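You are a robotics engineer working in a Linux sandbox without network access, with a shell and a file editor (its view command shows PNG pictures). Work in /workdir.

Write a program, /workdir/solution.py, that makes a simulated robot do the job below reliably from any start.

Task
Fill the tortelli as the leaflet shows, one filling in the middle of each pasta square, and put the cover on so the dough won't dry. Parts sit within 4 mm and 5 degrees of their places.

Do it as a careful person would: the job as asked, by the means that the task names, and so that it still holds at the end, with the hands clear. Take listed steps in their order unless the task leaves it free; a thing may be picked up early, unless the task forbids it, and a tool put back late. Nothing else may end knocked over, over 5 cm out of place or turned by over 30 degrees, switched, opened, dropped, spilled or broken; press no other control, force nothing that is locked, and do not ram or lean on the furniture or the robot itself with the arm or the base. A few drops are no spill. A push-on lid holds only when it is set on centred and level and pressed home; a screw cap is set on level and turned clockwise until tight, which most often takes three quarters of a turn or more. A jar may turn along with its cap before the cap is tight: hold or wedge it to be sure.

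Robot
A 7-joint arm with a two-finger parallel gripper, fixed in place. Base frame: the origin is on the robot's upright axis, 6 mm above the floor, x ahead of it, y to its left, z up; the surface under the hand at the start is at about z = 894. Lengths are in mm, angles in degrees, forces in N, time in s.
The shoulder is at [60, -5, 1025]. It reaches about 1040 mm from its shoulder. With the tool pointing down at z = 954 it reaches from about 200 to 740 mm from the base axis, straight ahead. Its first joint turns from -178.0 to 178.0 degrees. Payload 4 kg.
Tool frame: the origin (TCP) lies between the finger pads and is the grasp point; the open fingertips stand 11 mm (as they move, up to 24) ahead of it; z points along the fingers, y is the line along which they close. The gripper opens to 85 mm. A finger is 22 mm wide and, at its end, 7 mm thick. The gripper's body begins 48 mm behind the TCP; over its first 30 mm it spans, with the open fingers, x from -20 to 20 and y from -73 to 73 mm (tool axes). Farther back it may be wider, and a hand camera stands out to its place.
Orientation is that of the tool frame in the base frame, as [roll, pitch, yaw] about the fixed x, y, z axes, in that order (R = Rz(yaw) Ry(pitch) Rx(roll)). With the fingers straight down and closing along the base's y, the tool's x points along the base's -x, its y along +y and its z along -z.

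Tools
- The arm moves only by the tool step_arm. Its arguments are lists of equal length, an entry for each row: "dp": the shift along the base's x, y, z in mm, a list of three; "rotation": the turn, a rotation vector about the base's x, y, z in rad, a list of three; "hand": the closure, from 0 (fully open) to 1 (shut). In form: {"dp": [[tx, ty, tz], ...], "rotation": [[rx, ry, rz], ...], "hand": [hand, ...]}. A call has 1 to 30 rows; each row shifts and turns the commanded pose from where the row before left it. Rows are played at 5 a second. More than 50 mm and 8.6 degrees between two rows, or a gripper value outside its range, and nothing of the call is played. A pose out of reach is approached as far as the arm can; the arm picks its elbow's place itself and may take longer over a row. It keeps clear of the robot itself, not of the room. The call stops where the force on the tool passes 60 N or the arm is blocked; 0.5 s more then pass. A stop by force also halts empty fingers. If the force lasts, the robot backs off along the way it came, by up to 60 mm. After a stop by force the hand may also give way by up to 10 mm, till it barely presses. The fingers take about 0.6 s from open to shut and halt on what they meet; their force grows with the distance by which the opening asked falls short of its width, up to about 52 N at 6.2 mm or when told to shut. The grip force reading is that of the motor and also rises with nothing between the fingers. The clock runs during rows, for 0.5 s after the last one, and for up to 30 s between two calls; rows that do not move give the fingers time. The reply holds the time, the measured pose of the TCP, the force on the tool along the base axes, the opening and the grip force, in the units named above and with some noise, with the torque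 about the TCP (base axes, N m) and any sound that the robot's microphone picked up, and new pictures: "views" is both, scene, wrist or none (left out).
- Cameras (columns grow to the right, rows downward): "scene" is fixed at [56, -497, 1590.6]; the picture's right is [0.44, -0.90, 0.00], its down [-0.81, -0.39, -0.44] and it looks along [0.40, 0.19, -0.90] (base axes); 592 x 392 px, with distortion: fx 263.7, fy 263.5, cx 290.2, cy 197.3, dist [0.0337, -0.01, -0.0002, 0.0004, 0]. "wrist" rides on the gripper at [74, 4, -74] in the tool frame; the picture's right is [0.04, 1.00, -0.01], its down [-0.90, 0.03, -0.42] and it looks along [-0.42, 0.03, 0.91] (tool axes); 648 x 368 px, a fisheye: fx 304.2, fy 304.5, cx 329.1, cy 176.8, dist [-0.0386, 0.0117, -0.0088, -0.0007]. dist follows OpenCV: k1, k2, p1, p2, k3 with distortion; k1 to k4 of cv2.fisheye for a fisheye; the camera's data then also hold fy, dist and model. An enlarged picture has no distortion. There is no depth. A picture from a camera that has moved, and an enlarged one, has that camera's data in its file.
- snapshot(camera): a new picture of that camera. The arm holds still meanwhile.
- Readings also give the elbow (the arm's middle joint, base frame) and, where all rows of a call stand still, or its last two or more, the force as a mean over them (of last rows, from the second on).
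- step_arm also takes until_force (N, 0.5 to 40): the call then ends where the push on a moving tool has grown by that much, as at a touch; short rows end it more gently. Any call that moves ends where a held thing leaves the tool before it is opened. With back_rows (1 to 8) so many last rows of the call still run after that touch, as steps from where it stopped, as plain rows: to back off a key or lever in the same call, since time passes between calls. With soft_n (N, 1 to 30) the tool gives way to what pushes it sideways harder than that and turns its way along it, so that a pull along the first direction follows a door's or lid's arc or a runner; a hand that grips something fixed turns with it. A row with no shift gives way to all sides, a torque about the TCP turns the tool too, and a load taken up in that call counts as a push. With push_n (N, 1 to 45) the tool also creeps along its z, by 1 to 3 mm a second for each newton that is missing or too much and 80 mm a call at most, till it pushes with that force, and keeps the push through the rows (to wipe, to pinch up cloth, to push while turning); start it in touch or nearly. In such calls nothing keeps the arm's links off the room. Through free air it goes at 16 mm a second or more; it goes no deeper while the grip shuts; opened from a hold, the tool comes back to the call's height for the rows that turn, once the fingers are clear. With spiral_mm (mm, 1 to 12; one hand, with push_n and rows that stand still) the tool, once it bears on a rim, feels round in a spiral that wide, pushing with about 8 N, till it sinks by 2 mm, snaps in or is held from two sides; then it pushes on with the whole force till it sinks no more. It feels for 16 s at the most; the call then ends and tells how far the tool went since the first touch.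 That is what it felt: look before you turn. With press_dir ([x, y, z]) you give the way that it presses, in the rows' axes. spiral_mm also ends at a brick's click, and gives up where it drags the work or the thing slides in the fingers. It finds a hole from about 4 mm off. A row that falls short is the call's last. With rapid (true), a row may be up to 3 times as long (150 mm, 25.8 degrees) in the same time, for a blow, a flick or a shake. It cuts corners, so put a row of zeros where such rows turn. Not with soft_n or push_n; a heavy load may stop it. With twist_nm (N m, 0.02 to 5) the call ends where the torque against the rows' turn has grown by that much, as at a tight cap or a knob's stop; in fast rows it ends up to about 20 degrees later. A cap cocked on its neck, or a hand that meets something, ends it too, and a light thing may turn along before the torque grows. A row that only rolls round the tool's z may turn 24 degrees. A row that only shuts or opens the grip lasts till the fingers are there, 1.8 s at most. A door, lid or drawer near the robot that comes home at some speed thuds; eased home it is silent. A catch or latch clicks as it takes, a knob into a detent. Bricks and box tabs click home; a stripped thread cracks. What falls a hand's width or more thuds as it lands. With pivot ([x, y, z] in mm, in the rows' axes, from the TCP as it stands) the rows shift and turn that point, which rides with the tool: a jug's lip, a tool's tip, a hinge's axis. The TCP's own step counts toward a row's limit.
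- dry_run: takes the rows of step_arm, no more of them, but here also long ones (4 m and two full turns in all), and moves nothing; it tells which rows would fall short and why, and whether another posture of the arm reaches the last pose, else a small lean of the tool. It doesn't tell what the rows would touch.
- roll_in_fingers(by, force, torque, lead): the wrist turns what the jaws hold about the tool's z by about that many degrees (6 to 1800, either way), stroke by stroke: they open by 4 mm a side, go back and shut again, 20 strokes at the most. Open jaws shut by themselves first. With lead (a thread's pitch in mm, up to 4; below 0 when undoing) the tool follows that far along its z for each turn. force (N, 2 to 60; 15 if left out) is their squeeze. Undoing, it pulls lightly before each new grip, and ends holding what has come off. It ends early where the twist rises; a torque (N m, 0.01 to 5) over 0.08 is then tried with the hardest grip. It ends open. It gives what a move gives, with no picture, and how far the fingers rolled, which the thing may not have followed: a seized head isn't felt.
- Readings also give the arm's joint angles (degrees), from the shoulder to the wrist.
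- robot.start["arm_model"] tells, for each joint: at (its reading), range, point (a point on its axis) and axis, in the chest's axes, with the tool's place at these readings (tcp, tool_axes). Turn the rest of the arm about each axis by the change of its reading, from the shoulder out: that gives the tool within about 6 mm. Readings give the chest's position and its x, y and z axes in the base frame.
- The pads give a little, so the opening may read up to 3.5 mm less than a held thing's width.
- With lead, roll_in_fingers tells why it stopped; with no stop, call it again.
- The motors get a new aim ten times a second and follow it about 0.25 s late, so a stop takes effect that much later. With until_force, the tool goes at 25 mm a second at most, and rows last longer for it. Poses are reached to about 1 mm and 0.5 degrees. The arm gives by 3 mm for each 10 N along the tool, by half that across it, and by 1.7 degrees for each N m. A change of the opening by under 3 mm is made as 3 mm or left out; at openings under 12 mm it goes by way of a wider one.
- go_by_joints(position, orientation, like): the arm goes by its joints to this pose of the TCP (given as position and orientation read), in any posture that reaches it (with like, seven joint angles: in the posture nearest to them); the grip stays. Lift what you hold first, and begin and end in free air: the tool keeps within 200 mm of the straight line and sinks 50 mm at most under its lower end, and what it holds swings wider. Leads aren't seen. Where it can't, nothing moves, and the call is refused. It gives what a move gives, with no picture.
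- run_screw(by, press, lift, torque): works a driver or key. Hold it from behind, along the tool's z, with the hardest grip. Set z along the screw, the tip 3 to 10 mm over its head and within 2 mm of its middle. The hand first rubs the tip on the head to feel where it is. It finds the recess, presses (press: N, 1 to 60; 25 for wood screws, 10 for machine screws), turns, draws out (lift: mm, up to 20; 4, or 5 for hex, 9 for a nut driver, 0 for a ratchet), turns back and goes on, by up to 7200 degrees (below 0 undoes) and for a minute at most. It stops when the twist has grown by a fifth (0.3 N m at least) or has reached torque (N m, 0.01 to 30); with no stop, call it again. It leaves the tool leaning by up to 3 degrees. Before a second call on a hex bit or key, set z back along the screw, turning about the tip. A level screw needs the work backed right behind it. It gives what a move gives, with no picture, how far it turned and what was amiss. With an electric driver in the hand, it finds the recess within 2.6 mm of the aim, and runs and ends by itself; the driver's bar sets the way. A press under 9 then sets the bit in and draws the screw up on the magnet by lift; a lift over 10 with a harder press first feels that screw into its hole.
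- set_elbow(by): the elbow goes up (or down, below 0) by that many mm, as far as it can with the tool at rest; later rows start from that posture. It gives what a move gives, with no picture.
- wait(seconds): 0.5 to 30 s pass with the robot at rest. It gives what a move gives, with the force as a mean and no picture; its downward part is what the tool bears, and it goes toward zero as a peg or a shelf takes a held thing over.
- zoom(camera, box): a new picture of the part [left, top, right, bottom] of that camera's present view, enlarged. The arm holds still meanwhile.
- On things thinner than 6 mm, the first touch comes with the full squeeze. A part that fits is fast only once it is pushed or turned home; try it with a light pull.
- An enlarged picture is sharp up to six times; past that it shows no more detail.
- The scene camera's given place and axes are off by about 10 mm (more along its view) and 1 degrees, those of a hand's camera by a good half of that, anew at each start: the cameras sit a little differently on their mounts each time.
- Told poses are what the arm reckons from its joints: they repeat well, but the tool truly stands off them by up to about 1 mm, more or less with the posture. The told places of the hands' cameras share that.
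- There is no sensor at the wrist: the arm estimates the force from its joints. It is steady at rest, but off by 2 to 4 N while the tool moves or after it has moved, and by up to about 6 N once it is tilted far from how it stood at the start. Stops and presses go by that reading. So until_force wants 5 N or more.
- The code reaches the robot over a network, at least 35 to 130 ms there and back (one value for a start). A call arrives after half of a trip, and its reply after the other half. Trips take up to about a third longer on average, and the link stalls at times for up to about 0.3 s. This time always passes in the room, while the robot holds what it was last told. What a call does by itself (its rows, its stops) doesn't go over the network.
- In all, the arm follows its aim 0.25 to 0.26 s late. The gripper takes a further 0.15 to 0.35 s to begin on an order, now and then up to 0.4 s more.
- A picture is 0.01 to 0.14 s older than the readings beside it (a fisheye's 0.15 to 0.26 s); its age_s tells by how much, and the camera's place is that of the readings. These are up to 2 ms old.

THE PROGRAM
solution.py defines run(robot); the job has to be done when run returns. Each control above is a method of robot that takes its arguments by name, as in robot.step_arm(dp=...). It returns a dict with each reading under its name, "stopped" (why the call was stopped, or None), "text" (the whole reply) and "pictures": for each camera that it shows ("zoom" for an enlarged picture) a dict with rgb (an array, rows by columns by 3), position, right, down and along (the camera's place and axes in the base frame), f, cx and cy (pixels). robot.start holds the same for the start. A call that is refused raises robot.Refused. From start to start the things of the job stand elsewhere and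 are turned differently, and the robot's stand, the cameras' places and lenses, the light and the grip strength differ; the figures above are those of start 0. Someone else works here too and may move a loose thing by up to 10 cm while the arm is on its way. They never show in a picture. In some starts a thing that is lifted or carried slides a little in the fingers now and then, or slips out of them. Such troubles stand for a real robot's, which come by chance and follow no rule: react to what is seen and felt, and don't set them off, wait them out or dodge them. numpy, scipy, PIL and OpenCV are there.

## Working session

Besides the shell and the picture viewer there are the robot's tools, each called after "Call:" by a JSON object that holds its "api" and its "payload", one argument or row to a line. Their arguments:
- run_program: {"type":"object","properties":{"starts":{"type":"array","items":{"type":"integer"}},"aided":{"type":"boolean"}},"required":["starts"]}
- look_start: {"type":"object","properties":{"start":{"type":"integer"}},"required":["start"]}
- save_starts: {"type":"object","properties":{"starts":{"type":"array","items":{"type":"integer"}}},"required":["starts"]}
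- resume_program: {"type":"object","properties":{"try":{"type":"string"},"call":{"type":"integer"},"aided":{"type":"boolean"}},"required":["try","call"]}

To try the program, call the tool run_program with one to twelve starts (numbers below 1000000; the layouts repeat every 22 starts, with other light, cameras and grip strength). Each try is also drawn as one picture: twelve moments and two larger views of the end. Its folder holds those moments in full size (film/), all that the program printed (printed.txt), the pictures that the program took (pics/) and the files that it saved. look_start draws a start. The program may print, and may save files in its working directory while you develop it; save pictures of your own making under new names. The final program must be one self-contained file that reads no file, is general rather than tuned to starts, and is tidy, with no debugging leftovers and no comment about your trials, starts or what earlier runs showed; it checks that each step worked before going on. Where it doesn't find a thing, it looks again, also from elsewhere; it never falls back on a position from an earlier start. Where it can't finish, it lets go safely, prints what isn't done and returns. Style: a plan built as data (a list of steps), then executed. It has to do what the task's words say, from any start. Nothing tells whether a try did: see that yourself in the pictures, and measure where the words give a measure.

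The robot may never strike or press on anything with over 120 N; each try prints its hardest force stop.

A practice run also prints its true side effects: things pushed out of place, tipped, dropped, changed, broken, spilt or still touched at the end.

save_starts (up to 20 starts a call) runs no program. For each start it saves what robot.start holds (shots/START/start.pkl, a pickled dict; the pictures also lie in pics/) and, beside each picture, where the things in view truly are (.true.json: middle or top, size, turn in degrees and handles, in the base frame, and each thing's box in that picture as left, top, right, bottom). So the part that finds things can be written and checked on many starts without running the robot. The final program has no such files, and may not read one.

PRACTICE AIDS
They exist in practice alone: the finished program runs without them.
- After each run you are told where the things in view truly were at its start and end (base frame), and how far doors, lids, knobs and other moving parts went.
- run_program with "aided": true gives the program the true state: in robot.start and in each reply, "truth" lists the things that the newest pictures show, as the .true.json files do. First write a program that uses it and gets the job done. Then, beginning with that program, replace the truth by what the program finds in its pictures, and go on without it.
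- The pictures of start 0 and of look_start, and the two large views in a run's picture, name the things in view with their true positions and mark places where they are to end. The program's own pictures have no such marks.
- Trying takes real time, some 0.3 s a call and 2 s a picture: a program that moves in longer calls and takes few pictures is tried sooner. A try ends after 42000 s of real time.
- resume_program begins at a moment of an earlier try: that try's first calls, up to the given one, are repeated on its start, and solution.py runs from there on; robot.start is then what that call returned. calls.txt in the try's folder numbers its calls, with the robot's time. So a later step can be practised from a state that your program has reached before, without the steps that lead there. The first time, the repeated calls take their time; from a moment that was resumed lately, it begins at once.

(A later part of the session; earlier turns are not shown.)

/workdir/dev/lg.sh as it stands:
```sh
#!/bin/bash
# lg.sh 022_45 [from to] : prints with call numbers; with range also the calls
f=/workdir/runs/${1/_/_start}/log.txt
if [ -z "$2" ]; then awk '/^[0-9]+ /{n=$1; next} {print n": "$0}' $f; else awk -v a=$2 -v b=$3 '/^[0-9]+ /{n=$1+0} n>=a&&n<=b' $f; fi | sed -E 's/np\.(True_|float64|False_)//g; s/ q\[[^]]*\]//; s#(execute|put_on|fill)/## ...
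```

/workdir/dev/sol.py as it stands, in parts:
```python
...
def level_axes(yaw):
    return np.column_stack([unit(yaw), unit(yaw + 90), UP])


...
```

```bash
cd /workdir && sed -n 1,60p src/c_board.py; for r in runs/02[2356]_start*; do echo -n "$r: "; grep -E "^(SEAT)" $r/log.txt | tr '\n' ' '; echo; done
```

```text
# ----------------------------------------------------------------- the board

# The set's parts keep their proportions; these are their sizes at scale 1.
SQUARE, HALF_CUT = 68.3, 0.55
BOARD_HALF = np.array([195.0, 91.5])
RIM_WIDTH, RIM_TOP, LINER_TOP, PASTA_TOP = 7.0, 14.6, 6.3, 7.3
SCALE_RANGE = (0.75, 1.2)


@dataclass
class Board:
    """centre lies on the pasta; the green edge is on the left when facing along yaw."""
    centre: np.ndarray
    yaw: float
    scale: float

    @property
    def table(self):
        return self.centre[2] - PASTA_TOP * self.scale

    def to_base(self, points):
        return self.centre + self.scale * np.asarray(points, float) @ level_axes(self.yaw).T

    def to_own(self, points):
        return (np.asarray(points, float) - self.centre) @ level_axes(self.yaw) / self.scale

    def square(self, edge, number):
        """The middle of a pasta square, 1 to 5, in the row along the green or ochre edge."""
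        side = 0.5 if edge == "green" else -0.5
        return self.to_base([(number - 3) * SQUARE, side * SQUARE, 0])

    @property
    def rim(self):
        return Rim(self.to_base([0, 0, RIM_TOP - PASTA_TOP]), self.yaw, BOARD_HALF * self.scale,
                   RIM_WIDTH * self.scale)


def pasta_mask(values):
    return (values[..., 2] > 0.6) & (values[..., 1] > 0.03) & (values[..., 1] < 0.6)


def spot_board(picture, z):
    """The board's rough pose from the outline of its pasta, supposed at height z."""
    pitch = 3.0
    points = plane_grid(np.array([450.0, 0.0, z]), unit(0), unit(90), 600, 900, pitch)
    values, seen = picture.sample(points, picture.tints)
    mask = without_holes(smooth_mask(pasta_mask(values) & seen, cv2.MORPH_CLOSE, 3))
    best = None
    for blob in blobs(smooth_mask(mask, cv2.MORPH_OPEN, 9), 2000):
        corners = cv2.boxPoints(cv2.minAreaRect(points[blob[:, 1], blob[:, 0], :2]
                                                .astype(np.float32)))
        short, long = sorted([corners[1] - corners[0], corners[2] - corners[1]],
                             key=np.linalg.norm)
        length, width = np.linalg.norm(long), np.linalg.norm(short)
        scale, fill = length / (5 * SQUARE), len(blob) * pitch ** 2 / (length * width)
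        if (SCALE_RANGE[0] < scale < SCALE_RANGE[1] and 2.0 < length / width < 2.9
                and fill > (best[0] if best else 0.55)):
            best = fill, Board(at_height(corners.mean(0), z), bearing(long), scale)

runs/022_start44: SEAT [-1.9 -1.4  1.5] 
runs/022_start45: 
runs/022_start47: SEAT [-0.3 -0.3  2.4] SEAT [-0.6 -0.5  3.2] SEAT [ 0.3 -1.1  2.1] SEAT [ 0.2 -1.   2.1] SEAT [-0.1 -0.2  3.1] SEAT [-0.1  0.2  0.7] 
runs/022_start51: SEAT [ 0.4 -0.1  0.1] 
runs/023_start100: SEAT [-0.4  0.4 -0.6] 
runs/023_start101: SEAT [ 0.8 -0.4 -0.1] 
runs/023_start102: SEAT [ 1.6  0.  -0.3] 
runs/023_start103: SEAT [ 0.   0.1 -0.2] 
runs/023_start104: SEAT [ 0.5 -0.5 -0.5] SEAT [-0.2  2.9  7.6] SEAT [-0.9  1.2 -0.6] 
runs/023_start105: SEAT [-0.4  0.2 -1.2] 
runs/023_start45: SEAT [ 0.9 -0.9 -0.2] 
runs/023_start47: SEAT [ 0.4 -0.1 -0.3] 
runs/025_start108: SEAT [-0.9  0.7 -0.5] 
runs/025_start109: SEAT [-0.1 -0.6 -0.6] 
runs/025_start110: SEAT [-0.   1.3 -0.6] 
runs/025_start112: SEAT [-1.1 -0.7  5. ] SEAT [-1.   1.5  5. ] SEAT [-0.5  1.4  5. ] SEAT [-2.3  0.   3.5] SEAT [ 0.7  0.1 -0.8] 
runs/025_start114: SEAT [ 0.8  0.4 -0.6] 
runs/025_start115: SEAT [-0.7  0.5 -2.8] 
runs/025_start116: SEAT [ 0.1 -0.4 -0.8] 
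runs/025_start117: SEAT [-0.1 -0.1 -0.4] 
runs/025_start118: SEAT [ 0.2  0.3 -0.1] 
runs/025_start119: SEAT [ 1.1 -0.8 -0.6] 
runs/025_start120: SEAT [0.3 0.1 0.1] 
runs/025_start121: SEAT [-1.2  0.3 -0.5] 
runs/026_start112: SEAT [-0.9 -1.1 -0.7] 
runs/026_start114: SEAT [ 0.8 -0.5 -0.5] 
runs/026_start122: SEAT [ 0.2 -0.1 -0.6] 
runs/026_start123: SEAT [ 0.5 -0.1 -0.4] 
runs/026_start126: SEAT [ 0.8  0.5 -0.5] 
runs/026_start127: SEAT [ 1.  -0.   3.6] SEAT [ 1.7 -0.   3.7] SEAT [ 0.4 -3.7  7.4] SEAT [ 0.5 -0.8 -0.1] 
runs/026_start133: SEAT [ 1.2  0.3 -0.8] 
runs/026_start135: SEAT [-0.9  1.9  7.8] SEAT [ 0.4 -0.2 -0.5] 
```

```bash
cd /workdir/dev && cat tr.py held.py; cat > /tmp/x.py <<'E'
import pickle,numpy as np
d=pickle.load(open('../runs/026_start127/data.pkl','rb'))
for n in (255,261,268,322):
    for t in d['calls'][n-1]['reply']['truth']:
        if 'cover' in t['name'] or 'board' in t['name']: print(n,{k:v for k,v in t.items() if k!='box'})
E
python /tmp/x.py; W=200 ./lg.sh 026_127 256 267
```

```text
from load import *
R=Run(glob.glob('/workdir/runs/'+sys.argv[1].replace('_','_start'))[0]); a,b=int(sys.argv[2]),int(sys.argv[3])
T=[t for t in R.start['truth'] if 'board' in t['name']][0]
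print('table err',round(R.board.table-T['foot_top_z'][0],1),'scale',round(R.board.scale,3),T['size'],[(t['name'][:9],t['size'],t['foot_top_z']) for t in R.start['truth'] if 'tray' in t['name']]+[(t['size'],t['foot_top_z']) for t in R.start['truth'] if 'frozen' in t['name']][::5])
for n,c in enumerate(R.calls,1):
    r=c['reply']
    if 'position' in r: pos=r['position']
    if a<=n<=b and r.get('pictures') and r.get('truth'):
        print(n,np.round(pos),[(t['name'][-12:-5],*t['centre'],t['yaw'],t['tilt']) for t in r['truth'] if any(w in t['name'] for w in sys.argv[4:]) or 'frozen' in t['name'] and flat_distance(t['centre'],pos)<30])
from load import *
def held(d,ns=None):
    R=Run('/workdir/runs/'+d.replace('_','_start'))
    for p in R.pics(fn='line_up',only=ns):
        t=[x for x in (p.truth or []) if 'cover' in x['name']][0]
        b=R.board
        knob0=p.pose.to_base(PAD_MIDDLE)+KNOB_GRIP_DEPTH*UP
        knob=fit_knob(p,knob0,b.scale)
        if knob is None: knob=knob0
        p.hide(knob + 18 * spokes(np.arange(0, 360, 45)) @ np.eye(2, 3))
        b=fit_board(p,b) or b
        p.raw=p.usable.copy()
        rim=b.rim; outline = replace(rim, half=rim.half + 1).outline(8)
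        p.hide(np.vstack([outline, outline - RIM_TOP * UP])); p.hide(R.leaflet.sheet)
        yield p,knob,b,t
def framing(picture,knob,scale,angles,width):
    values = picture.tints * np.float32([1, 5, 3])
    blurred = cv2.GaussianBlur(values, (0, 0), 0.5 * width / picture.mm_per_pixel(knob))
    turns = Rotation.from_euler("xyz", angles, degrees=True).inv().as_matrix()
    sides = scale * np.array([cover_edges(width), cover_edges(-width)])
    both, seen = picture.sample(knob + sides.reshape(-1, 3) @ turns, blurred)
    shape = (len(angles), *sides.shape[:3], -1)
    steps = np.diff(both.reshape(shape), axis=1)[:, 0] * seen.reshape(shape).all(1)
    contrast = np.linalg.norm(np.clip(steps, -0.15, 0.15).mean(2), axis=2)
    return np.tanh((contrast / 0.16) ** 2).sum(1)
def draw(p,knob,scale,angs):
    im=bgr(255*(p.rgb/255)**0.7)
    for a,col in zip(angs,[(0,0,255),(0,255,0),(255,0,0)]):
        pts=knob+scale*cover_edges(0).reshape(-1,3)@Rotation.from_euler('xyz',a,degrees=True).inv().as_matrix()
        for u in p.pixels(pts):
            if np.abs(u).max()<2000: cv2.circle(im,tuple(np.round(u).astype(int).tolist()),1,col,-1)
    return im
if __name__=='__main__':
    ims=[];L=[]
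    for d,ns in (('026_135',[256,258]),('023_104',[347,353]),('026_127',[295,297])):
        for p,knob,b,t in held(d,ns):
            y0=b.yaw+wrap(t['yaw']-b.yaw,180); o=[];best=[]
            for y in y0+np.arange(-3,3.1,0.5):
                A=np.array([(a,c,y) for a in np.arange(-5,5.1,.4) for c in np.arange(-5,5.1,.3)])
                s=framing(p,knob,b.scale,A,2.0); o.append('%.1f(%.0f,%.1f)'%(s.max(),*A[s.argmax()][:2])); best.append((s.max(),A[s.argmax()]))
            print(d,p.n,'true',t['yaw'],t['tilt'],'board %.1f'%b.yaw,' '.join(o))
            if d=='026_135':
                c,_=fit_cover(p,knob,b.scale,b.yaw,p.tool[:,1]); ims.append(draw(p,knob,b.scale,[[*c.tilt,c.yaw],max(best,key=lambda x:x[0])[1]])); L.append(str(p.n))
    mont(ims,2,'/workdir/view/a.png',1.0,L)
255 {'name': 'lined tortelli board', 'centre': [686.0, 106.0, 907.0], 'size': [359.0, 168.0, 13.0], 'yaw': -125.0, 'tilt': 0, 'foot_top_z': [900.0, 914.0]}
255 {'name': 'clear pasta cover', 'centre': [878.0, -57.0, 932.0], 'size': [340.0, 150.0, 63.0], 'yaw': 72.0, 'tilt': 0, 'foot_top_z': [900.0, 963.0]}
261 {'name': 'lined tortelli board', 'centre': [686.0, 106.0, 907.0], 'size': [359.0, 168.0, 13.0], 'yaw': -125.0, 'tilt': 0, 'foot_top_z': [900.0, 914.0]}
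261 {'name': 'clear pasta cover', 'centre': [688.0, 106.0, 993.0], 'size': [340.0, 150.0, 63.0], 'yaw': 56.0, 'tilt': 0, 'foot_top_z': [961.0, 1025.0]}
268 {'name': 'lined tortelli board', 'centre': [686.0, 106.0, 907.0], 'size': [359.0, 168.0, 13.0], 'yaw': -125.0, 'tilt': 0, 'foot_top_z': [900.0, 914.0]}
268 {'name': 'clear pasta cover', 'centre': [688.0, 105.0, 941.0], 'size': [340.0, 150.0, 63.0], 'yaw': 55.0, 'tilt': 3, 'foot_top_z': [906.0, 977.0]}
322 {'name': 'lined tortelli board', 'centre': [686.0, 106.0, 907.0], 'size': [359.0, 168.0, 13.0], 'yaw': -125.0, 'tilt': 0, 'foot_top_z': [900.0, 914.0]}
322 {'name': 'clear pasta cover', 'centre': [686.0, 105.0, 937.0], 'size': [340.0, 150.0, 63.0], 'yaw': 55.0, 'tilt': 0, 'foot_top_z': [906.0, 969.0]}
256 pick/move t333.1 p[872.6,-57.7,994.4] F[0.3,0.0,2.2] g85.2 
257 pick/feel t334.9 p[872.9,-58.0,966.1] F[0.3,1.0,0.4] g55.2 
258 pick/set_opening t336.5 p[872.5,-57.4,967.2] F[0.8,1.0,2.3] g26.4 
259 lift/haul/move t338.3 p[872.0,-57.3,1020.9] F[0.2,0.3,-3.3] g26.4 
260 carry/haul/move t341.3 p[682.2,107.0,1028.5] F[2.4,0.1,-1.8] g26.4 
261 lower_into_seat/line_up/zoom
HAND [ 0.4 -0.4  0.1] -0.1 [0.3 0.2] 12.8 (105, 105, 105, , (0.0)) fix [ -1.4   0.3 -55.6] -0.2
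262 lower_into_seat/lower/feel t344.0 p[680.9,107.4,993.4] F[0.1,-0.1,-1.7] g26.4 
263 lower_into_seat/lower/feel t346.9 p[680.9,107.7,977.0] F[0.5,-0.1,-0.8] g26.4  12: FORCE
DOWN [0.1 0.4 4.1] -0.33
264 lower_into_seat/lower/feel t348.3 p[681.4,107.2,977.2] F[0.6,0.2,-1.4] g26.4  4: FORCE
DOWN [ 0.6 -0.1  4.3] 0.06
265 release/set_opening t349.5 p[680.6,106.5,977.1] F[1.2,-0.2,0.8] g55.2 
266 release/rise/move t350.9 p[681.0,107.4,1032.4] F[0.4,-0.2,-1.3] g85.2 
267 view/travel/move t352.4 p[591.9,98.4,1062.1] F[1.8,-0.1,0.0] g85.2 
```

```bash
cd /workdir/dev && cat > /tmp/x.py <<'E'
import pickle,numpy as np,glob
from sol import *
for r in ['022_start47','023_start104','025_start112','026_start127','026_start135','026_start133','026_start126']:
    d=pickle.load(open(f'../runs/{r}/data.pkl','rb')); A=level_axes(d['notes']['board']['yaw'])
    print(r)
    for n,c in enumerate(d['calls'],1):
        if 'lower_into_seat' in c['stack'] and 'lower' in c['stack']:
            q=c['reply']; print('  ',n,round(q['position'][2],1),np.round(np.array(q['contact_force'])@A,1),np.round(np.array(q['wrist_torque'])@A,2),'STOP' if q['stopped'] else '')
E
PYTHONPATH=.:$PYTHONPATH python /tmp/x.py
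```

```text
022_start47
   475 986.4 [-1.7 -0.8 -2.7] [ 0.07 -0.15  0.17] 
   476 970.2 [-0.1  0.6  0.2] [0.01 0.05 0.07] STOP
   477 969.5 [-0.7  0.2  1.8] [0.07 0.02 0.03] STOP
   492 986.8 [-1.5 -1.5 -4.2] [ 0.21 -0.26  0.16] 
   493 970.3 [ 0.  -1.3 -1.7] [ 0.23 -0.11  0.18] STOP
   494 970.0 [-0.4 -2.   0. ] [0.36 0.02 0.14] STOP
   509 986.5 [-0.2 -1.5 -3.6] [ 0.26 -0.04  0.22] 
   510 970.5 [-1.4 -2.3 -1. ] [ 0.36 -0.12  0.16] STOP
   511 970.3 [-1.5 -2.1  1.1] [ 0.2  -0.2   0.05] STOP
   526 986.7 [ 0.4 -2.5 -4.2] [0.39 0.09 0.32] 
   527 970.1 [-0.6 -2.7 -2. ] [ 0.42 -0.06  0.2 ] STOP
   528 969.8 [-1.6 -2.7  0. ] [ 0.4  -0.01  0.26] STOP
   583 985.4 [-1.1 -1.4 -1.1] [ 0.22 -0.04  0.19] 
   584 969.8 [-0.5 -0.8  1.7] [0.23 0.23 0.1 ] STOP
   585 969.3 [-0.5 -1.4  2.4] [0.14 0.1  0.09] STOP
   650 985.9 [-0.4 -2.1 -2.2] [0.38 0.09 0.21] 
   651 970.0 [-0.3 -0.5  0. ] [0.06 0.03 0.04] STOP
   652 969.9 [-0.1 -0.3  1.5] [0.11 0.06 0.1 ] STOP
   668 987.9 [-1.7  0.1 -3.7] [ 0.02 -0.2   0.09] 
   669 970.9 [-1.3 -1.1 -1.4] [ 0.25 -0.08  0.18] STOP
   670 970.8 [-1.  -2.1 -1.2] [ 0.31 -0.17  0.15] STOP
   726 986.3 [-2.7  0.4 -1.5] [ 0.13 -0.02  0.1 ] 
   727 965.7 [-0.5 -1.2  0.3] [0.32 0.09 0.32] STOP
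023_start104
   301 988.5 [-0.6 -1.  -0.6] [ 0.16 -0.1  -0.1 ] 
   302 968.5 [-1.5 -0.2  0.5] [ 0.01 -0.14 -0.3 ] STOP
   355 987.8 [-1.5 -0.9  1.5] [-0.24 -0.09  0.1 ] 
   356 976.4 [-1.5 -1.3  1. ] [ 0.04 -0.06 -0.14] STOP
   357 976.4 [-1.1 -1.1  1.3] [-0.05 -0.04 -0.09] STOP
   375 988.0 [-0.6  0.2  0. ] [-0.04  0.09  0.05] 
   376 977.6 [-1.5 -0.3  0.6] [ 0.02 -0.    0.03] STOP
   377 976.9 [-1.3 -1.3  0.8] [ 0.06 -0.02 -0.18] STOP
025_start112
   421 996.2 [-1.5 -0.6  0.9] [-0.2  -0.39  0.14] 
   422 982.7 [-0.4 -1.3  1.5] [-0.05 -0.07  0.1 ] STOP
   423 981.9 [-1.3 -0.4  2. ] [-0.18 -0.38 -0.06] STOP
   438 994.6 [-0.9  1.6  1. ] [-0.53 -0.16  0.1 ] 
   439 982.4 [ 0.7 -0.9  2.4] [-0.09 -0.02  0.2 ] STOP
   440 982.1 [ 0.3 -1.1  2.7] [-0.09 -0.04  0.22] STOP
   455 995.5 [ 1.  -0.1  0.1] [-0.28 -0.05  0.16] 
   456 982.2 [ 0.2 -0.3  2.3] [-0.   -0.03  0.11] STOP
   457 982.1 [-0.  -0.4  3. ] [-0.08 -0.2   0.33] STOP
   474 995.6 [-0.3 -1.2  0.9] [0.07 0.06 0.24] 
   475 986.0 [-1.   0.2 -2.8] [-0.08 -0.19  0.01] STOP
   476 981.1 [ 0.2 -0.7  2.5] [0.02 0.15 0.46] STOP
   491 999.3 [0.1 0.6 0.9] [-0.31  0.05  0.29] 
   492 979.9 [ 0.1 -1.   2.6] [-0.17  0.11  0.41] STOP
026_start127
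   262 993.4 [ 0.   0.1 -1.7] [-0.15  0.06 -0.15] 
   263 977.0 [-0.2  0.5 -0.8] [ 0.01 -0.21 -0.26] STOP
   264 977.2 [-0.5  0.4 -1.4] [ 0.08 -0.33 -0.31] STOP
   279 992.5 [-0.6  0.  -0.8] [ 0.04 -0.27 -0.08] 
   280 977.1 [ 0.5  0.7 -0.8] [ 0.09 -0.03  0.18] STOP
   281 977.0 [ 0.5  0.3 -0.7] [ 0.07 -0.09  0.11] STOP
   298 991.7 [-0.4  1.3 -1. ] [-0.22 -0.1  -0.15] 
   299 981.7 [-1.4  0.  -0.8] [ 0.12 -0.26 -0.26] STOP
   300 981.6 [-1.2  0.2 -0.6] [ 0.12 -0.22 -0.29] STOP
   317 992.5 [-0.3  0.3 -1.6] [ 0.11 -0.08 -0.08] 
   318 973.0 [-1.  -0.6 -1.2] [ 0.26 -0.2  -0.19] STOP
026_start135
   259 988.0 [ 1.4 -1.1 -3.1] [0.26 0.2  0.15] 
   260 979.0 [-0.3  1.2 -0.1] [-0.23  0.32 -0.1 ] STOP
   261 978.7 [ 2.3  1.4 -2.9] [-0.26  0.49 -0.2 ] STOP
   511 985.0 [-0.2 -0.7 -2.7] [-0.24  0.01  0.05] 
   512 965.4 [-1.9 -0.6 -2.3] [ 0.18 -0.67  0.01] STOP
026_start133
   284 993.0 [ 0.7 -1.6  0.5] [0.55 0.41 0.31] 
   285 973.4 [ 0.6 -1.4 -1.7] [0.31 0.13 0.4 ] STOP
026_start126
   242 987.7 [-0.5 -1.  -5.2] [ 0.01 -0.07 -0.14] 
   243 968.6 [-0.5 -1.  -3.3] [ 0.29 -0.05 -0.18] STOP
```

```bash
cd /workdir && cat > solution.py <<'E'
import numpy as np
def tr(robot):
    r=robot.snapshot(camera='wrist')
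    print([(t['name'][:6],t['centre'],t['yaw'],t['tilt']) for t in r['truth'] if 'cover' in t['name'] or 'board' in t['name']])
def run(robot):
    print(robot.start['position']); tr(robot)
    r=robot.step_arm(dp=[[0,0,0]]*2,rotation=[[0,0,0]]*2,hand=[1]*2,push_n=8,press_dir=[0,0,-1],spiral_mm=6)
    print(r['text'][:900]); tr(robot)
    robot.step_arm(dp=[[0,0,0]],rotation=[[0,0,0]],hand=[0.35])
    robot.step_arm(dp=[[0,0,25]]*3,rotation=[[0,0,0]]*3,hand=[0]*3); tr(robot)
E
```

```text
(no output)
```

Call:
{"api": "resume_program", "payload": {
  "try": "026_start127",
  "call": 264,
  "aided": true
}}

```text
start 127: the program ran to its end; ended at 369 s after 6 calls; force stops 0; side effects: none; picture: runs/027_start127/film.png
truly, at the start (base frame, mm): lined tortelli board middle [686.0, 106.0, 907.0], turned -125.0 degrees; frozen spinach filling middle [406.0, 461.0, 915.0], turned 105.0 degrees; frozen spinach filling middle [447.0, 282.0, 915.0], turned -65.0 degrees; frozen spinach filling middle [463.0, 325.0, 915.0], turned 116.0 degrees; frozen spinach filling middle [348.0, 302.0, 915.0], turned -8.0 degrees; frozen spinach filling middle [398.0, 386.0, 915.0], turned -169.0 degrees; frozen chickpea filling middle [347.0, 260.0, 915.0], turned 99.0 degrees; frozen chickpea filling middle [454.0, 385.0, 915.0], turned 76.0 degrees; frozen chickpea filling middle [394.0, 231.0, 915.0], turned 104.0 degrees; frozen chickpea filling middle [486.0, 429.0, 915.0], turned -168.0 degrees; frozen chickpea filling middle [401.0, 345.0, 915.0], turned -159.0 degrees; clear pasta cover middle [878.0, -57.0, 932.0], turned 72.0 degrees
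truly, at the end (base frame, mm): lined tortelli board middle [682.0, 111.0, 907.0], turned -126.0 degrees; frozen spinach filling middle [583.0, 26.0, 918.0], turned 124.0 degrees; frozen spinach filling middle [656.0, 129.0, 918.0], turned -75.0 degrees; frozen spinach filling middle [694.0, 180.0, 918.0], turned 118.0 degrees; frozen spinach filling middle [620.0, 78.0, 918.0], turned -4.0 degrees; frozen spinach filling middle [731.0, 230.0, 918.0], turned 160.0 degrees; frozen chickpea filling middle [347.0, 260.0, 915.0], turned 99.0 degrees; frozen chickpea filling middle [709.0, 93.0, 918.0], turned 41.0 degrees; frozen chickpea filling middle [634.0, -10.0, 918.0], turned 51.0 degrees; frozen chickpea filling middle [782.0, 196.0, 918.0], turned 136.0 degrees; frozen chickpea filling middle [671.0, 41.0, 918.0], turned 159.0 degrees; clear pasta cover middle [684.0, 112.0, 937.0], turned 54.0 degrees; tortelli leaflet middle [855.0, 375.0, 1023.0], turned -35.0 degrees; filling tray middle [419.0, 336.0, 907.0], turned -19.0 degrees
[681.5, 107.0, 976.9]
[('lined ', [686.0, 106.0, 907.0], -125.0, 0), ('clear ', [687.0, 105.0, 941.0], 55.0, 3)]
time_s: 365.6
position: [678.5, 113.0, 972.9]
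orientation: [-178.6, -28.0, -10.9]
contact_force: [-3.7, -0.4, 6.9]
mean force: [0.5, -0.26, 5.98]
wrist_torque: [0.21, -0.05, 0.08]
finger_gap: 26.4
grip_force: 47.6
joint angles: [24.4, 30.5, 14.0, 86.9, 5.0, 37.3, -27.8]
elbow: [258.0, 84.1, 1387.1]
joints allow a turn about the tool's z of: [200.0, -240.0]
the tool went since the first touch: [-3.1, 6.1, -3.8]
chest position: [-0.2, 0.0, 1024.8]
chest axes: [[1.0, 0.0, 0.0002], [0.0, 1.0, 0.0], [-0.0002, 0.0, 1.0]]
[('lined ', [682.0, 111.0, 907.0], -126.0, 0), ('clear ', [684.0, 112.0, 937.0], 54.0, 0)]
[('lined ', [682.0, 111.0, 907.0], -126.0, 0), ('clear ', [684.0, 112.0, 937.0], 54.0, 0)]
```

```bash
cd /workdir && sed -i "s/print(r\['text'\]\[:900\])/print(r['time_s']-robot.start['time_s'],r['stopped'],[l for l in r['text'].splitlines() if 'touch' in l or 'drag' in l or 'slid' in l])/" solution.py
```

```text
(no output)
```

Call:
{"api": "resume_program", "payload": {
  "try": "026_start135",
  "call": 261,
  "aided": true
}}

```text
start 135: the program ran to its end; ended at 358 s after 6 calls; force stops 0; side effects: none; picture: runs/028_start135/film.png
truly, at the start (base frame, mm): lined tortelli board middle [568.0, -424.0, 898.0], turned -69.0 degrees; frozen spinach filling middle [489.0, -84.0, 907.0], turned -19.0 degrees; frozen spinach filling middle [497.0, -27.0, 907.0], turned 134.0 degrees; frozen spinach filling middle [554.0, -45.0, 907.0], turned 175.0 degrees; frozen spinach filling middle [729.0, -114.0, 907.0], turned 23.0 degrees; frozen spinach filling middle [699.0, -185.0, 907.0], turned 40.0 degrees; frozen chickpea filling middle [547.0, -102.0, 907.0], turned -119.0 degrees; frozen chickpea filling middle [586.0, -129.0, 907.0], turned 135.0 degrees; frozen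 chickpea filling middle [623.0, -81.0, 907.0], turned -50.0 degrees; frozen chickpea filling middle [641.0, -148.0, 907.0], turned 152.0 degrees; frozen chickpea filling middle [680.0, -111.0, 907.0], turned -91.0 degrees; clear pasta cover middle [693.0, -746.0, 924.0], turned -6.0 degrees
truly, at the end (base frame, mm): lined tortelli board middle [566.0, -417.0, 898.0], turned -70.0 degrees; frozen spinach filling middle [512.0, -366.0, 910.0], turned -50.0 degrees; frozen spinach filling middle [489.0, -304.0, 910.0], turned 110.0 degrees; frozen spinach filling middle [535.0, -427.0, 910.0], turned 152.0 degrees; frozen spinach filling middle [582.0, -553.0, 910.0], turned -18.0 degrees; frozen spinach filling middle [558.0, -491.0, 910.0], turned -69.0 degrees; frozen chickpea filling middle [550.0, -282.0, 910.0], turned -138.0 degrees; frozen chickpea filling middle [574.0, -344.0, 910.0], turned 113.0 degrees; frozen chickpea filling middle [596.0, -405.0, 910.0], turned -81.0 degrees; frozen chickpea filling middle [620.0, -469.0, 910.0], turned 124.0 degrees; frozen chickpea filling middle [642.0, -531.0, 910.0], turned -123.0 degrees; clear pasta cover middle [566.0, -417.0, 930.0], turned -70.0 degrees; tortelli leaflet middle [835.0, -444.0, 1016.0], turned -91.0 degrees; filling tray middle [606.0, -104.0, 898.0], turned -108.0 degrees
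[566.3, -420.2, 978.7]
[('lined ', [568.0, -424.0, 898.0], -69.0, 0), ('clear ', [567.0, -422.0, 941.0], -70.0, 2)]
13.5 stopped in row 2: it sank and bears again, or is held from two sides; the commanded pose is now the measured one ['the tool went since the first touch: [-0.2, 6.5, -6.4]']
[('lined ', [566.0, -417.0, 898.0], -70.0, 0), ('clear ', [566.0, -416.0, 935.0], -70.0, 1)]
[('lined ', [566.0, -417.0, 898.0], -70.0, 0), ('clear ', [566.0, -417.0, 930.0], -70.0, 0)]
```

Call:
{"api": "resume_program", "payload": {
  "try": "025_start112",
  "call": 423,
  "aided": true
}}

```text
start 112: the program ran to its end; ended at 637 s after 6 calls; force stops 0; side effects: none; picture: runs/029_start112/film.png
truly, at the start (base frame, mm): lined tortelli board middle [555.0, -464.0, 913.0], turned -102.0 degrees; frozen spinach filling middle [455.0, -214.0, 921.0], turned -20.0 degrees; frozen spinach filling middle [512.0, -193.0, 921.0], turned -95.0 degrees; frozen spinach filling middle [566.0, -72.0, 921.0], turned -158.0 degrees; frozen spinach filling middle [608.0, -119.0, 921.0], turned -55.0 degrees; frozen spinach filling middle [654.0, -100.0, 921.0], turned 170.0 degrees; frozen chickpea filling middle [436.0, -144.0, 921.0], turned -117.0 degrees; frozen chickpea filling middle [495.0, -134.0, 921.0], turned -66.0 degrees; frozen chickpea filling middle [536.0, -99.0, 921.0], turned -165.0 degrees; frozen chickpea filling middle [536.0, -151.0, 921.0], turned 33.0 degrees; frozen chickpea filling middle [602.0, -52.0, 921.0], turned -16.0 degrees; clear pasta cover middle [621.0, -803.0, 937.0], turned 174.0 degrees; filling tray middle [541.0, -131.0, 912.0], turned -60.0 degrees
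truly, at the end (base frame, mm): lined tortelli board middle [554.0, -460.0, 913.0], turned -102.0 degrees; frozen spinach filling middle [550.0, -334.0, 923.0], turned -62.0 degrees; frozen spinach filling middle [536.0, -394.0, 923.0], turned -112.0 degrees; frozen spinach filling middle [524.0, -454.0, 923.0], turned 164.0 degrees; frozen spinach filling middle [499.0, -573.0, 923.0], turned -97.0 degrees; frozen spinach filling middle [510.0, -514.0, 923.0], turned 94.0 degrees; frozen chickpea filling middle [596.0, -406.0, 923.0], turned -134.0 degrees; frozen chickpea filling middle [590.0, -468.0, 943.0], turned -85.0 degrees; frozen chickpea filling middle [582.0, -469.0, 923.0], turned 157.0 degrees; frozen chickpea filling middle [570.0, -527.0, 923.0], turned 3.0 degrees; frozen chickpea filling middle [558.0, -587.0, 923.0], turned -62.0 degrees; clear pasta cover middle [561.0, -462.0, 947.0], turned -102.0 degrees; tortelli leaflet middle [832.0, -433.0, 1042.0], turned -88.0 degrees; filling tray middle [541.0, -131.0, 912.0], turned -60.0 degrees
[548.3, -466.0, 982.0]
[('lined ', [555.0, -464.0, 913.0], -102.0, 0), ('clear ', [555.0, -465.0, 948.0], -102.0, 3)]
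17.300000000000068 None ['the tool went since the first touch: [5.5, 3.2, -1.0]']
[('lined ', [554.0, -460.0, 913.0], -102.0, 0), ('clear ', [561.0, -462.0, 946.0], -102.0, 3)]
[('lined ', [554.0, -460.0, 913.0], -102.0, 0), ('clear ', [561.0, -462.0, 947.0], -102.0, 3)]
```

Call:
{"api": "resume_program", "payload": {
  "try": "026_start127",
  "call": 300,
  "aided": true
}}

```text
start 127: the program ran to its end; ended at 411 s after 6 calls; force stops 0; side effects: none; picture: runs/030_start127/film.png
truly, at the start (base frame, mm): lined tortelli board middle [686.0, 106.0, 907.0], turned -125.0 degrees; frozen spinach filling middle [406.0, 461.0, 915.0], turned 105.0 degrees; frozen spinach filling middle [447.0, 282.0, 915.0], turned -65.0 degrees; frozen spinach filling middle [463.0, 325.0, 915.0], turned 116.0 degrees; frozen spinach filling middle [348.0, 302.0, 915.0], turned -8.0 degrees; frozen spinach filling middle [398.0, 386.0, 915.0], turned -169.0 degrees; frozen chickpea filling middle [347.0, 260.0, 915.0], turned 99.0 degrees; frozen chickpea filling middle [454.0, 385.0, 915.0], turned 76.0 degrees; frozen chickpea filling middle [394.0, 231.0, 915.0], turned 104.0 degrees; frozen chickpea filling middle [486.0, 429.0, 915.0], turned -168.0 degrees; frozen chickpea filling middle [401.0, 345.0, 915.0], turned -159.0 degrees; clear pasta cover middle [878.0, -57.0, 932.0], turned 72.0 degrees
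truly, at the end (base frame, mm): lined tortelli board middle [683.0, 98.0, 907.0], turned -126.0 degrees; frozen spinach filling middle [583.0, 13.0, 918.0], turned 124.0 degrees; frozen spinach filling middle [657.0, 116.0, 918.0], turned -75.0 degrees; frozen spinach filling middle [694.0, 167.0, 918.0], turned 117.0 degrees; frozen spinach filling middle [621.0, 65.0, 918.0], turned -4.0 degrees; frozen spinach filling middle [731.0, 217.0, 918.0], turned 160.0 degrees; frozen chickpea filling middle [347.0, 260.0, 915.0], turned 99.0 degrees; frozen chickpea filling middle [709.0, 79.0, 918.0], turned 41.0 degrees; frozen chickpea filling middle [634.0, -23.0, 918.0], turned 51.0 degrees; frozen chickpea filling middle [782.0, 183.0, 918.0], turned 136.0 degrees; frozen chickpea filling middle [671.0, 28.0, 918.0], turned 158.0 degrees; clear pasta cover middle [682.0, 98.0, 937.0], turned 54.0 degrees; tortelli leaflet middle [855.0, 375.0, 1023.0], turned -35.0 degrees; filling tray middle [419.0, 336.0, 907.0], turned -19.0 degrees
[680.2, 103.7, 981.5]
[('lined ', [686.0, 106.0, 907.0], -125.0, 0), ('clear ', [686.0, 103.0, 946.0], 53.0, 2)]
11.400000000000034 stopped in row 2: it sank and bears again, or is held from two sides; the commanded pose is now the measured one ['the tool went since the first touch: [-3.5, -5.6, -8.6]']
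[('lined ', [683.0, 98.0, 907.0], -126.0, 0), ('clear ', [682.0, 98.0, 937.0], 54.0, 0)]
[('lined ', [683.0, 98.0, 907.0], -126.0, 0), ('clear ', [682.0, 98.0, 937.0], 54.0, 0)]
```

```bash
cd /workdir && ls runs/026_start135/film; sed -n 60,198p src/c_board.py | grep -n -A22 "^def fit_board"; grep -h DOWN runs/02[56]*/log.txt | awk '{print}' | tr '\n' ' ' | cut -c1-1500
```

```text
00_0s.png
01_35s.png
02_58s.png
03_93s.png
04_132s.png
05_165s.png
06_229s.png
07_285s.png
08_399s.png
09_549s.png
10_610s.png
11_664s.png
75:def fit_board(picture, board, searches=(10, 3), fit_scale=False):
76-    """The board's exact pose near the given one, or None if its grid isn't there."""
77-    def varied(x):
78-        return Board(board.centre + [x[0], x[1], 0], board.yaw + x[2],
79-                     board.scale * (1 + fit_scale * x[3] / 100))
80-
81-    for search in searches:
82-        which, rays, in_sight = trace_grid(picture, board, search)
83-        if len(which) < 25:
84-            return None
85-        fit = least_squares(lambda x: np.append(
86-            grid_misses(varied(x), which, picture.origin, rays), 0.01 * x),
87-            np.zeros(4), loss="soft_l1", f_scale=0.3)
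88-        board = varied(fit.x)
89-    slack = 1.5 if fit_scale else 0.8
90-    agree = which[np.abs(fit.fun[:-4]) < slack]
91-    both_ways = np.abs(GRID_NORMALS[agree, :2]).sum(0).min() >= 8
92-    fits = len(agree) > 0.5 * in_sight and both_ways and bare_share(picture, board) < 0.08
93-    DEBUG.update(fit=(len(which), len(agree), in_sight, both_ways, round(bare_share(picture, board), 2)))  # DEBUG
94-    return board if fits else None
95-
96-
97-def find_board(picture, z, scale=None):
DOWN [-0.1 -0.1  0.1] 0.02 DOWN [-0.5  0.7 -0.4] -0.12 DOWN [-0.4 -0.2 -0.1] -0.15 DOWN [ 0.5  0.1 -0.5] 0.03 DOWN [ 1.2 -0.2 -0.1] 0.21 DOWN [ 0.5  0.3 -0.3] -0.0 DOWN [ 0.4 -0.3  6.2] 0.21 DOWN [-0.4 -0.4  5.4] 0.01 DOWN [ 0.3 -0.1  7. ] -0.19 DOWN [-0.   0.1  6.7] 0.27 DOWN [ 0.8 -0.7  7.3] -0.06 DOWN [ 0.6 -0.4  7.2] -0.06 DOWN [0.5 0.2 9.6] -0.19 DOWN [-0.5  0.6  4.7] 0.1 DOWN [ 1.2 -0.4  0.3] -0.07 DOWN [ 0.2 -0.1 -0.1] -0.06 DOWN [ 0.9  0.2 -0.1] 0.08 DOWN [ 0.5 -1.   1.2] 0.07 DOWN [0.5 0.2 0.1] -0.02 DOWN [ 0.5 -0.8  0.5] 0.06 DOWN [0.  0.5 0.2] -0.05 DOWN [-0.2 -0.3  0. ] 0.07 DOWN [ 0.  -0.3  0.2] 0.02 DOWN [ 0.6  0.2 -0. ] -0.07 DOWN [ 0.8 -0.9  0.4] -0.22 DOWN [ 0.2 -0.5 -1.4] 0.17 DOWN [0.5 0.  0.2] 0.11 DOWN [-0.6  0.3 -0.5] 0.34 DOWN [-0.9 -0.8 -0.2] 0.31 DOWN [-0.2 -0.3  0.2] -0.21 DOWN [ 0.2  0.2 -0.7] 0.16 DOWN [ 0.5 -0.8 -0.3] -0.22 DOWN [-0.1  0.   0. ] -0.0 DOWN [ 1.   0.1 -0.1] -0.01 DOWN [0.1 0.4 4.1] -0.33 DOWN [ 0.6 -0.1  4.3] 0.06 DOWN [0.8 0.2 4. ] 0.02 DOWN [0.3 0.1 3.9] 0.02 DOWN [ 0.1 -1.   8.4] -0.01 DOWN [ 0.3 -1.   8.3] -0.01 DOWN [ 0.2 -0.8  0.2] 0.19 DOWN [ 0.7 -0.4  0.1] -0.12 DOWN [-0.7 -0.  10.3] -0.12 DOWN [-0.7 -0.  10. ] 0.04 DOWN [-0.1 -0.6  0. ] -0.01 DOWN [-0.8 -0.1 -0.6] 0.01 DOWN [ 0.1 -1.   0. ] 0.14 
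```

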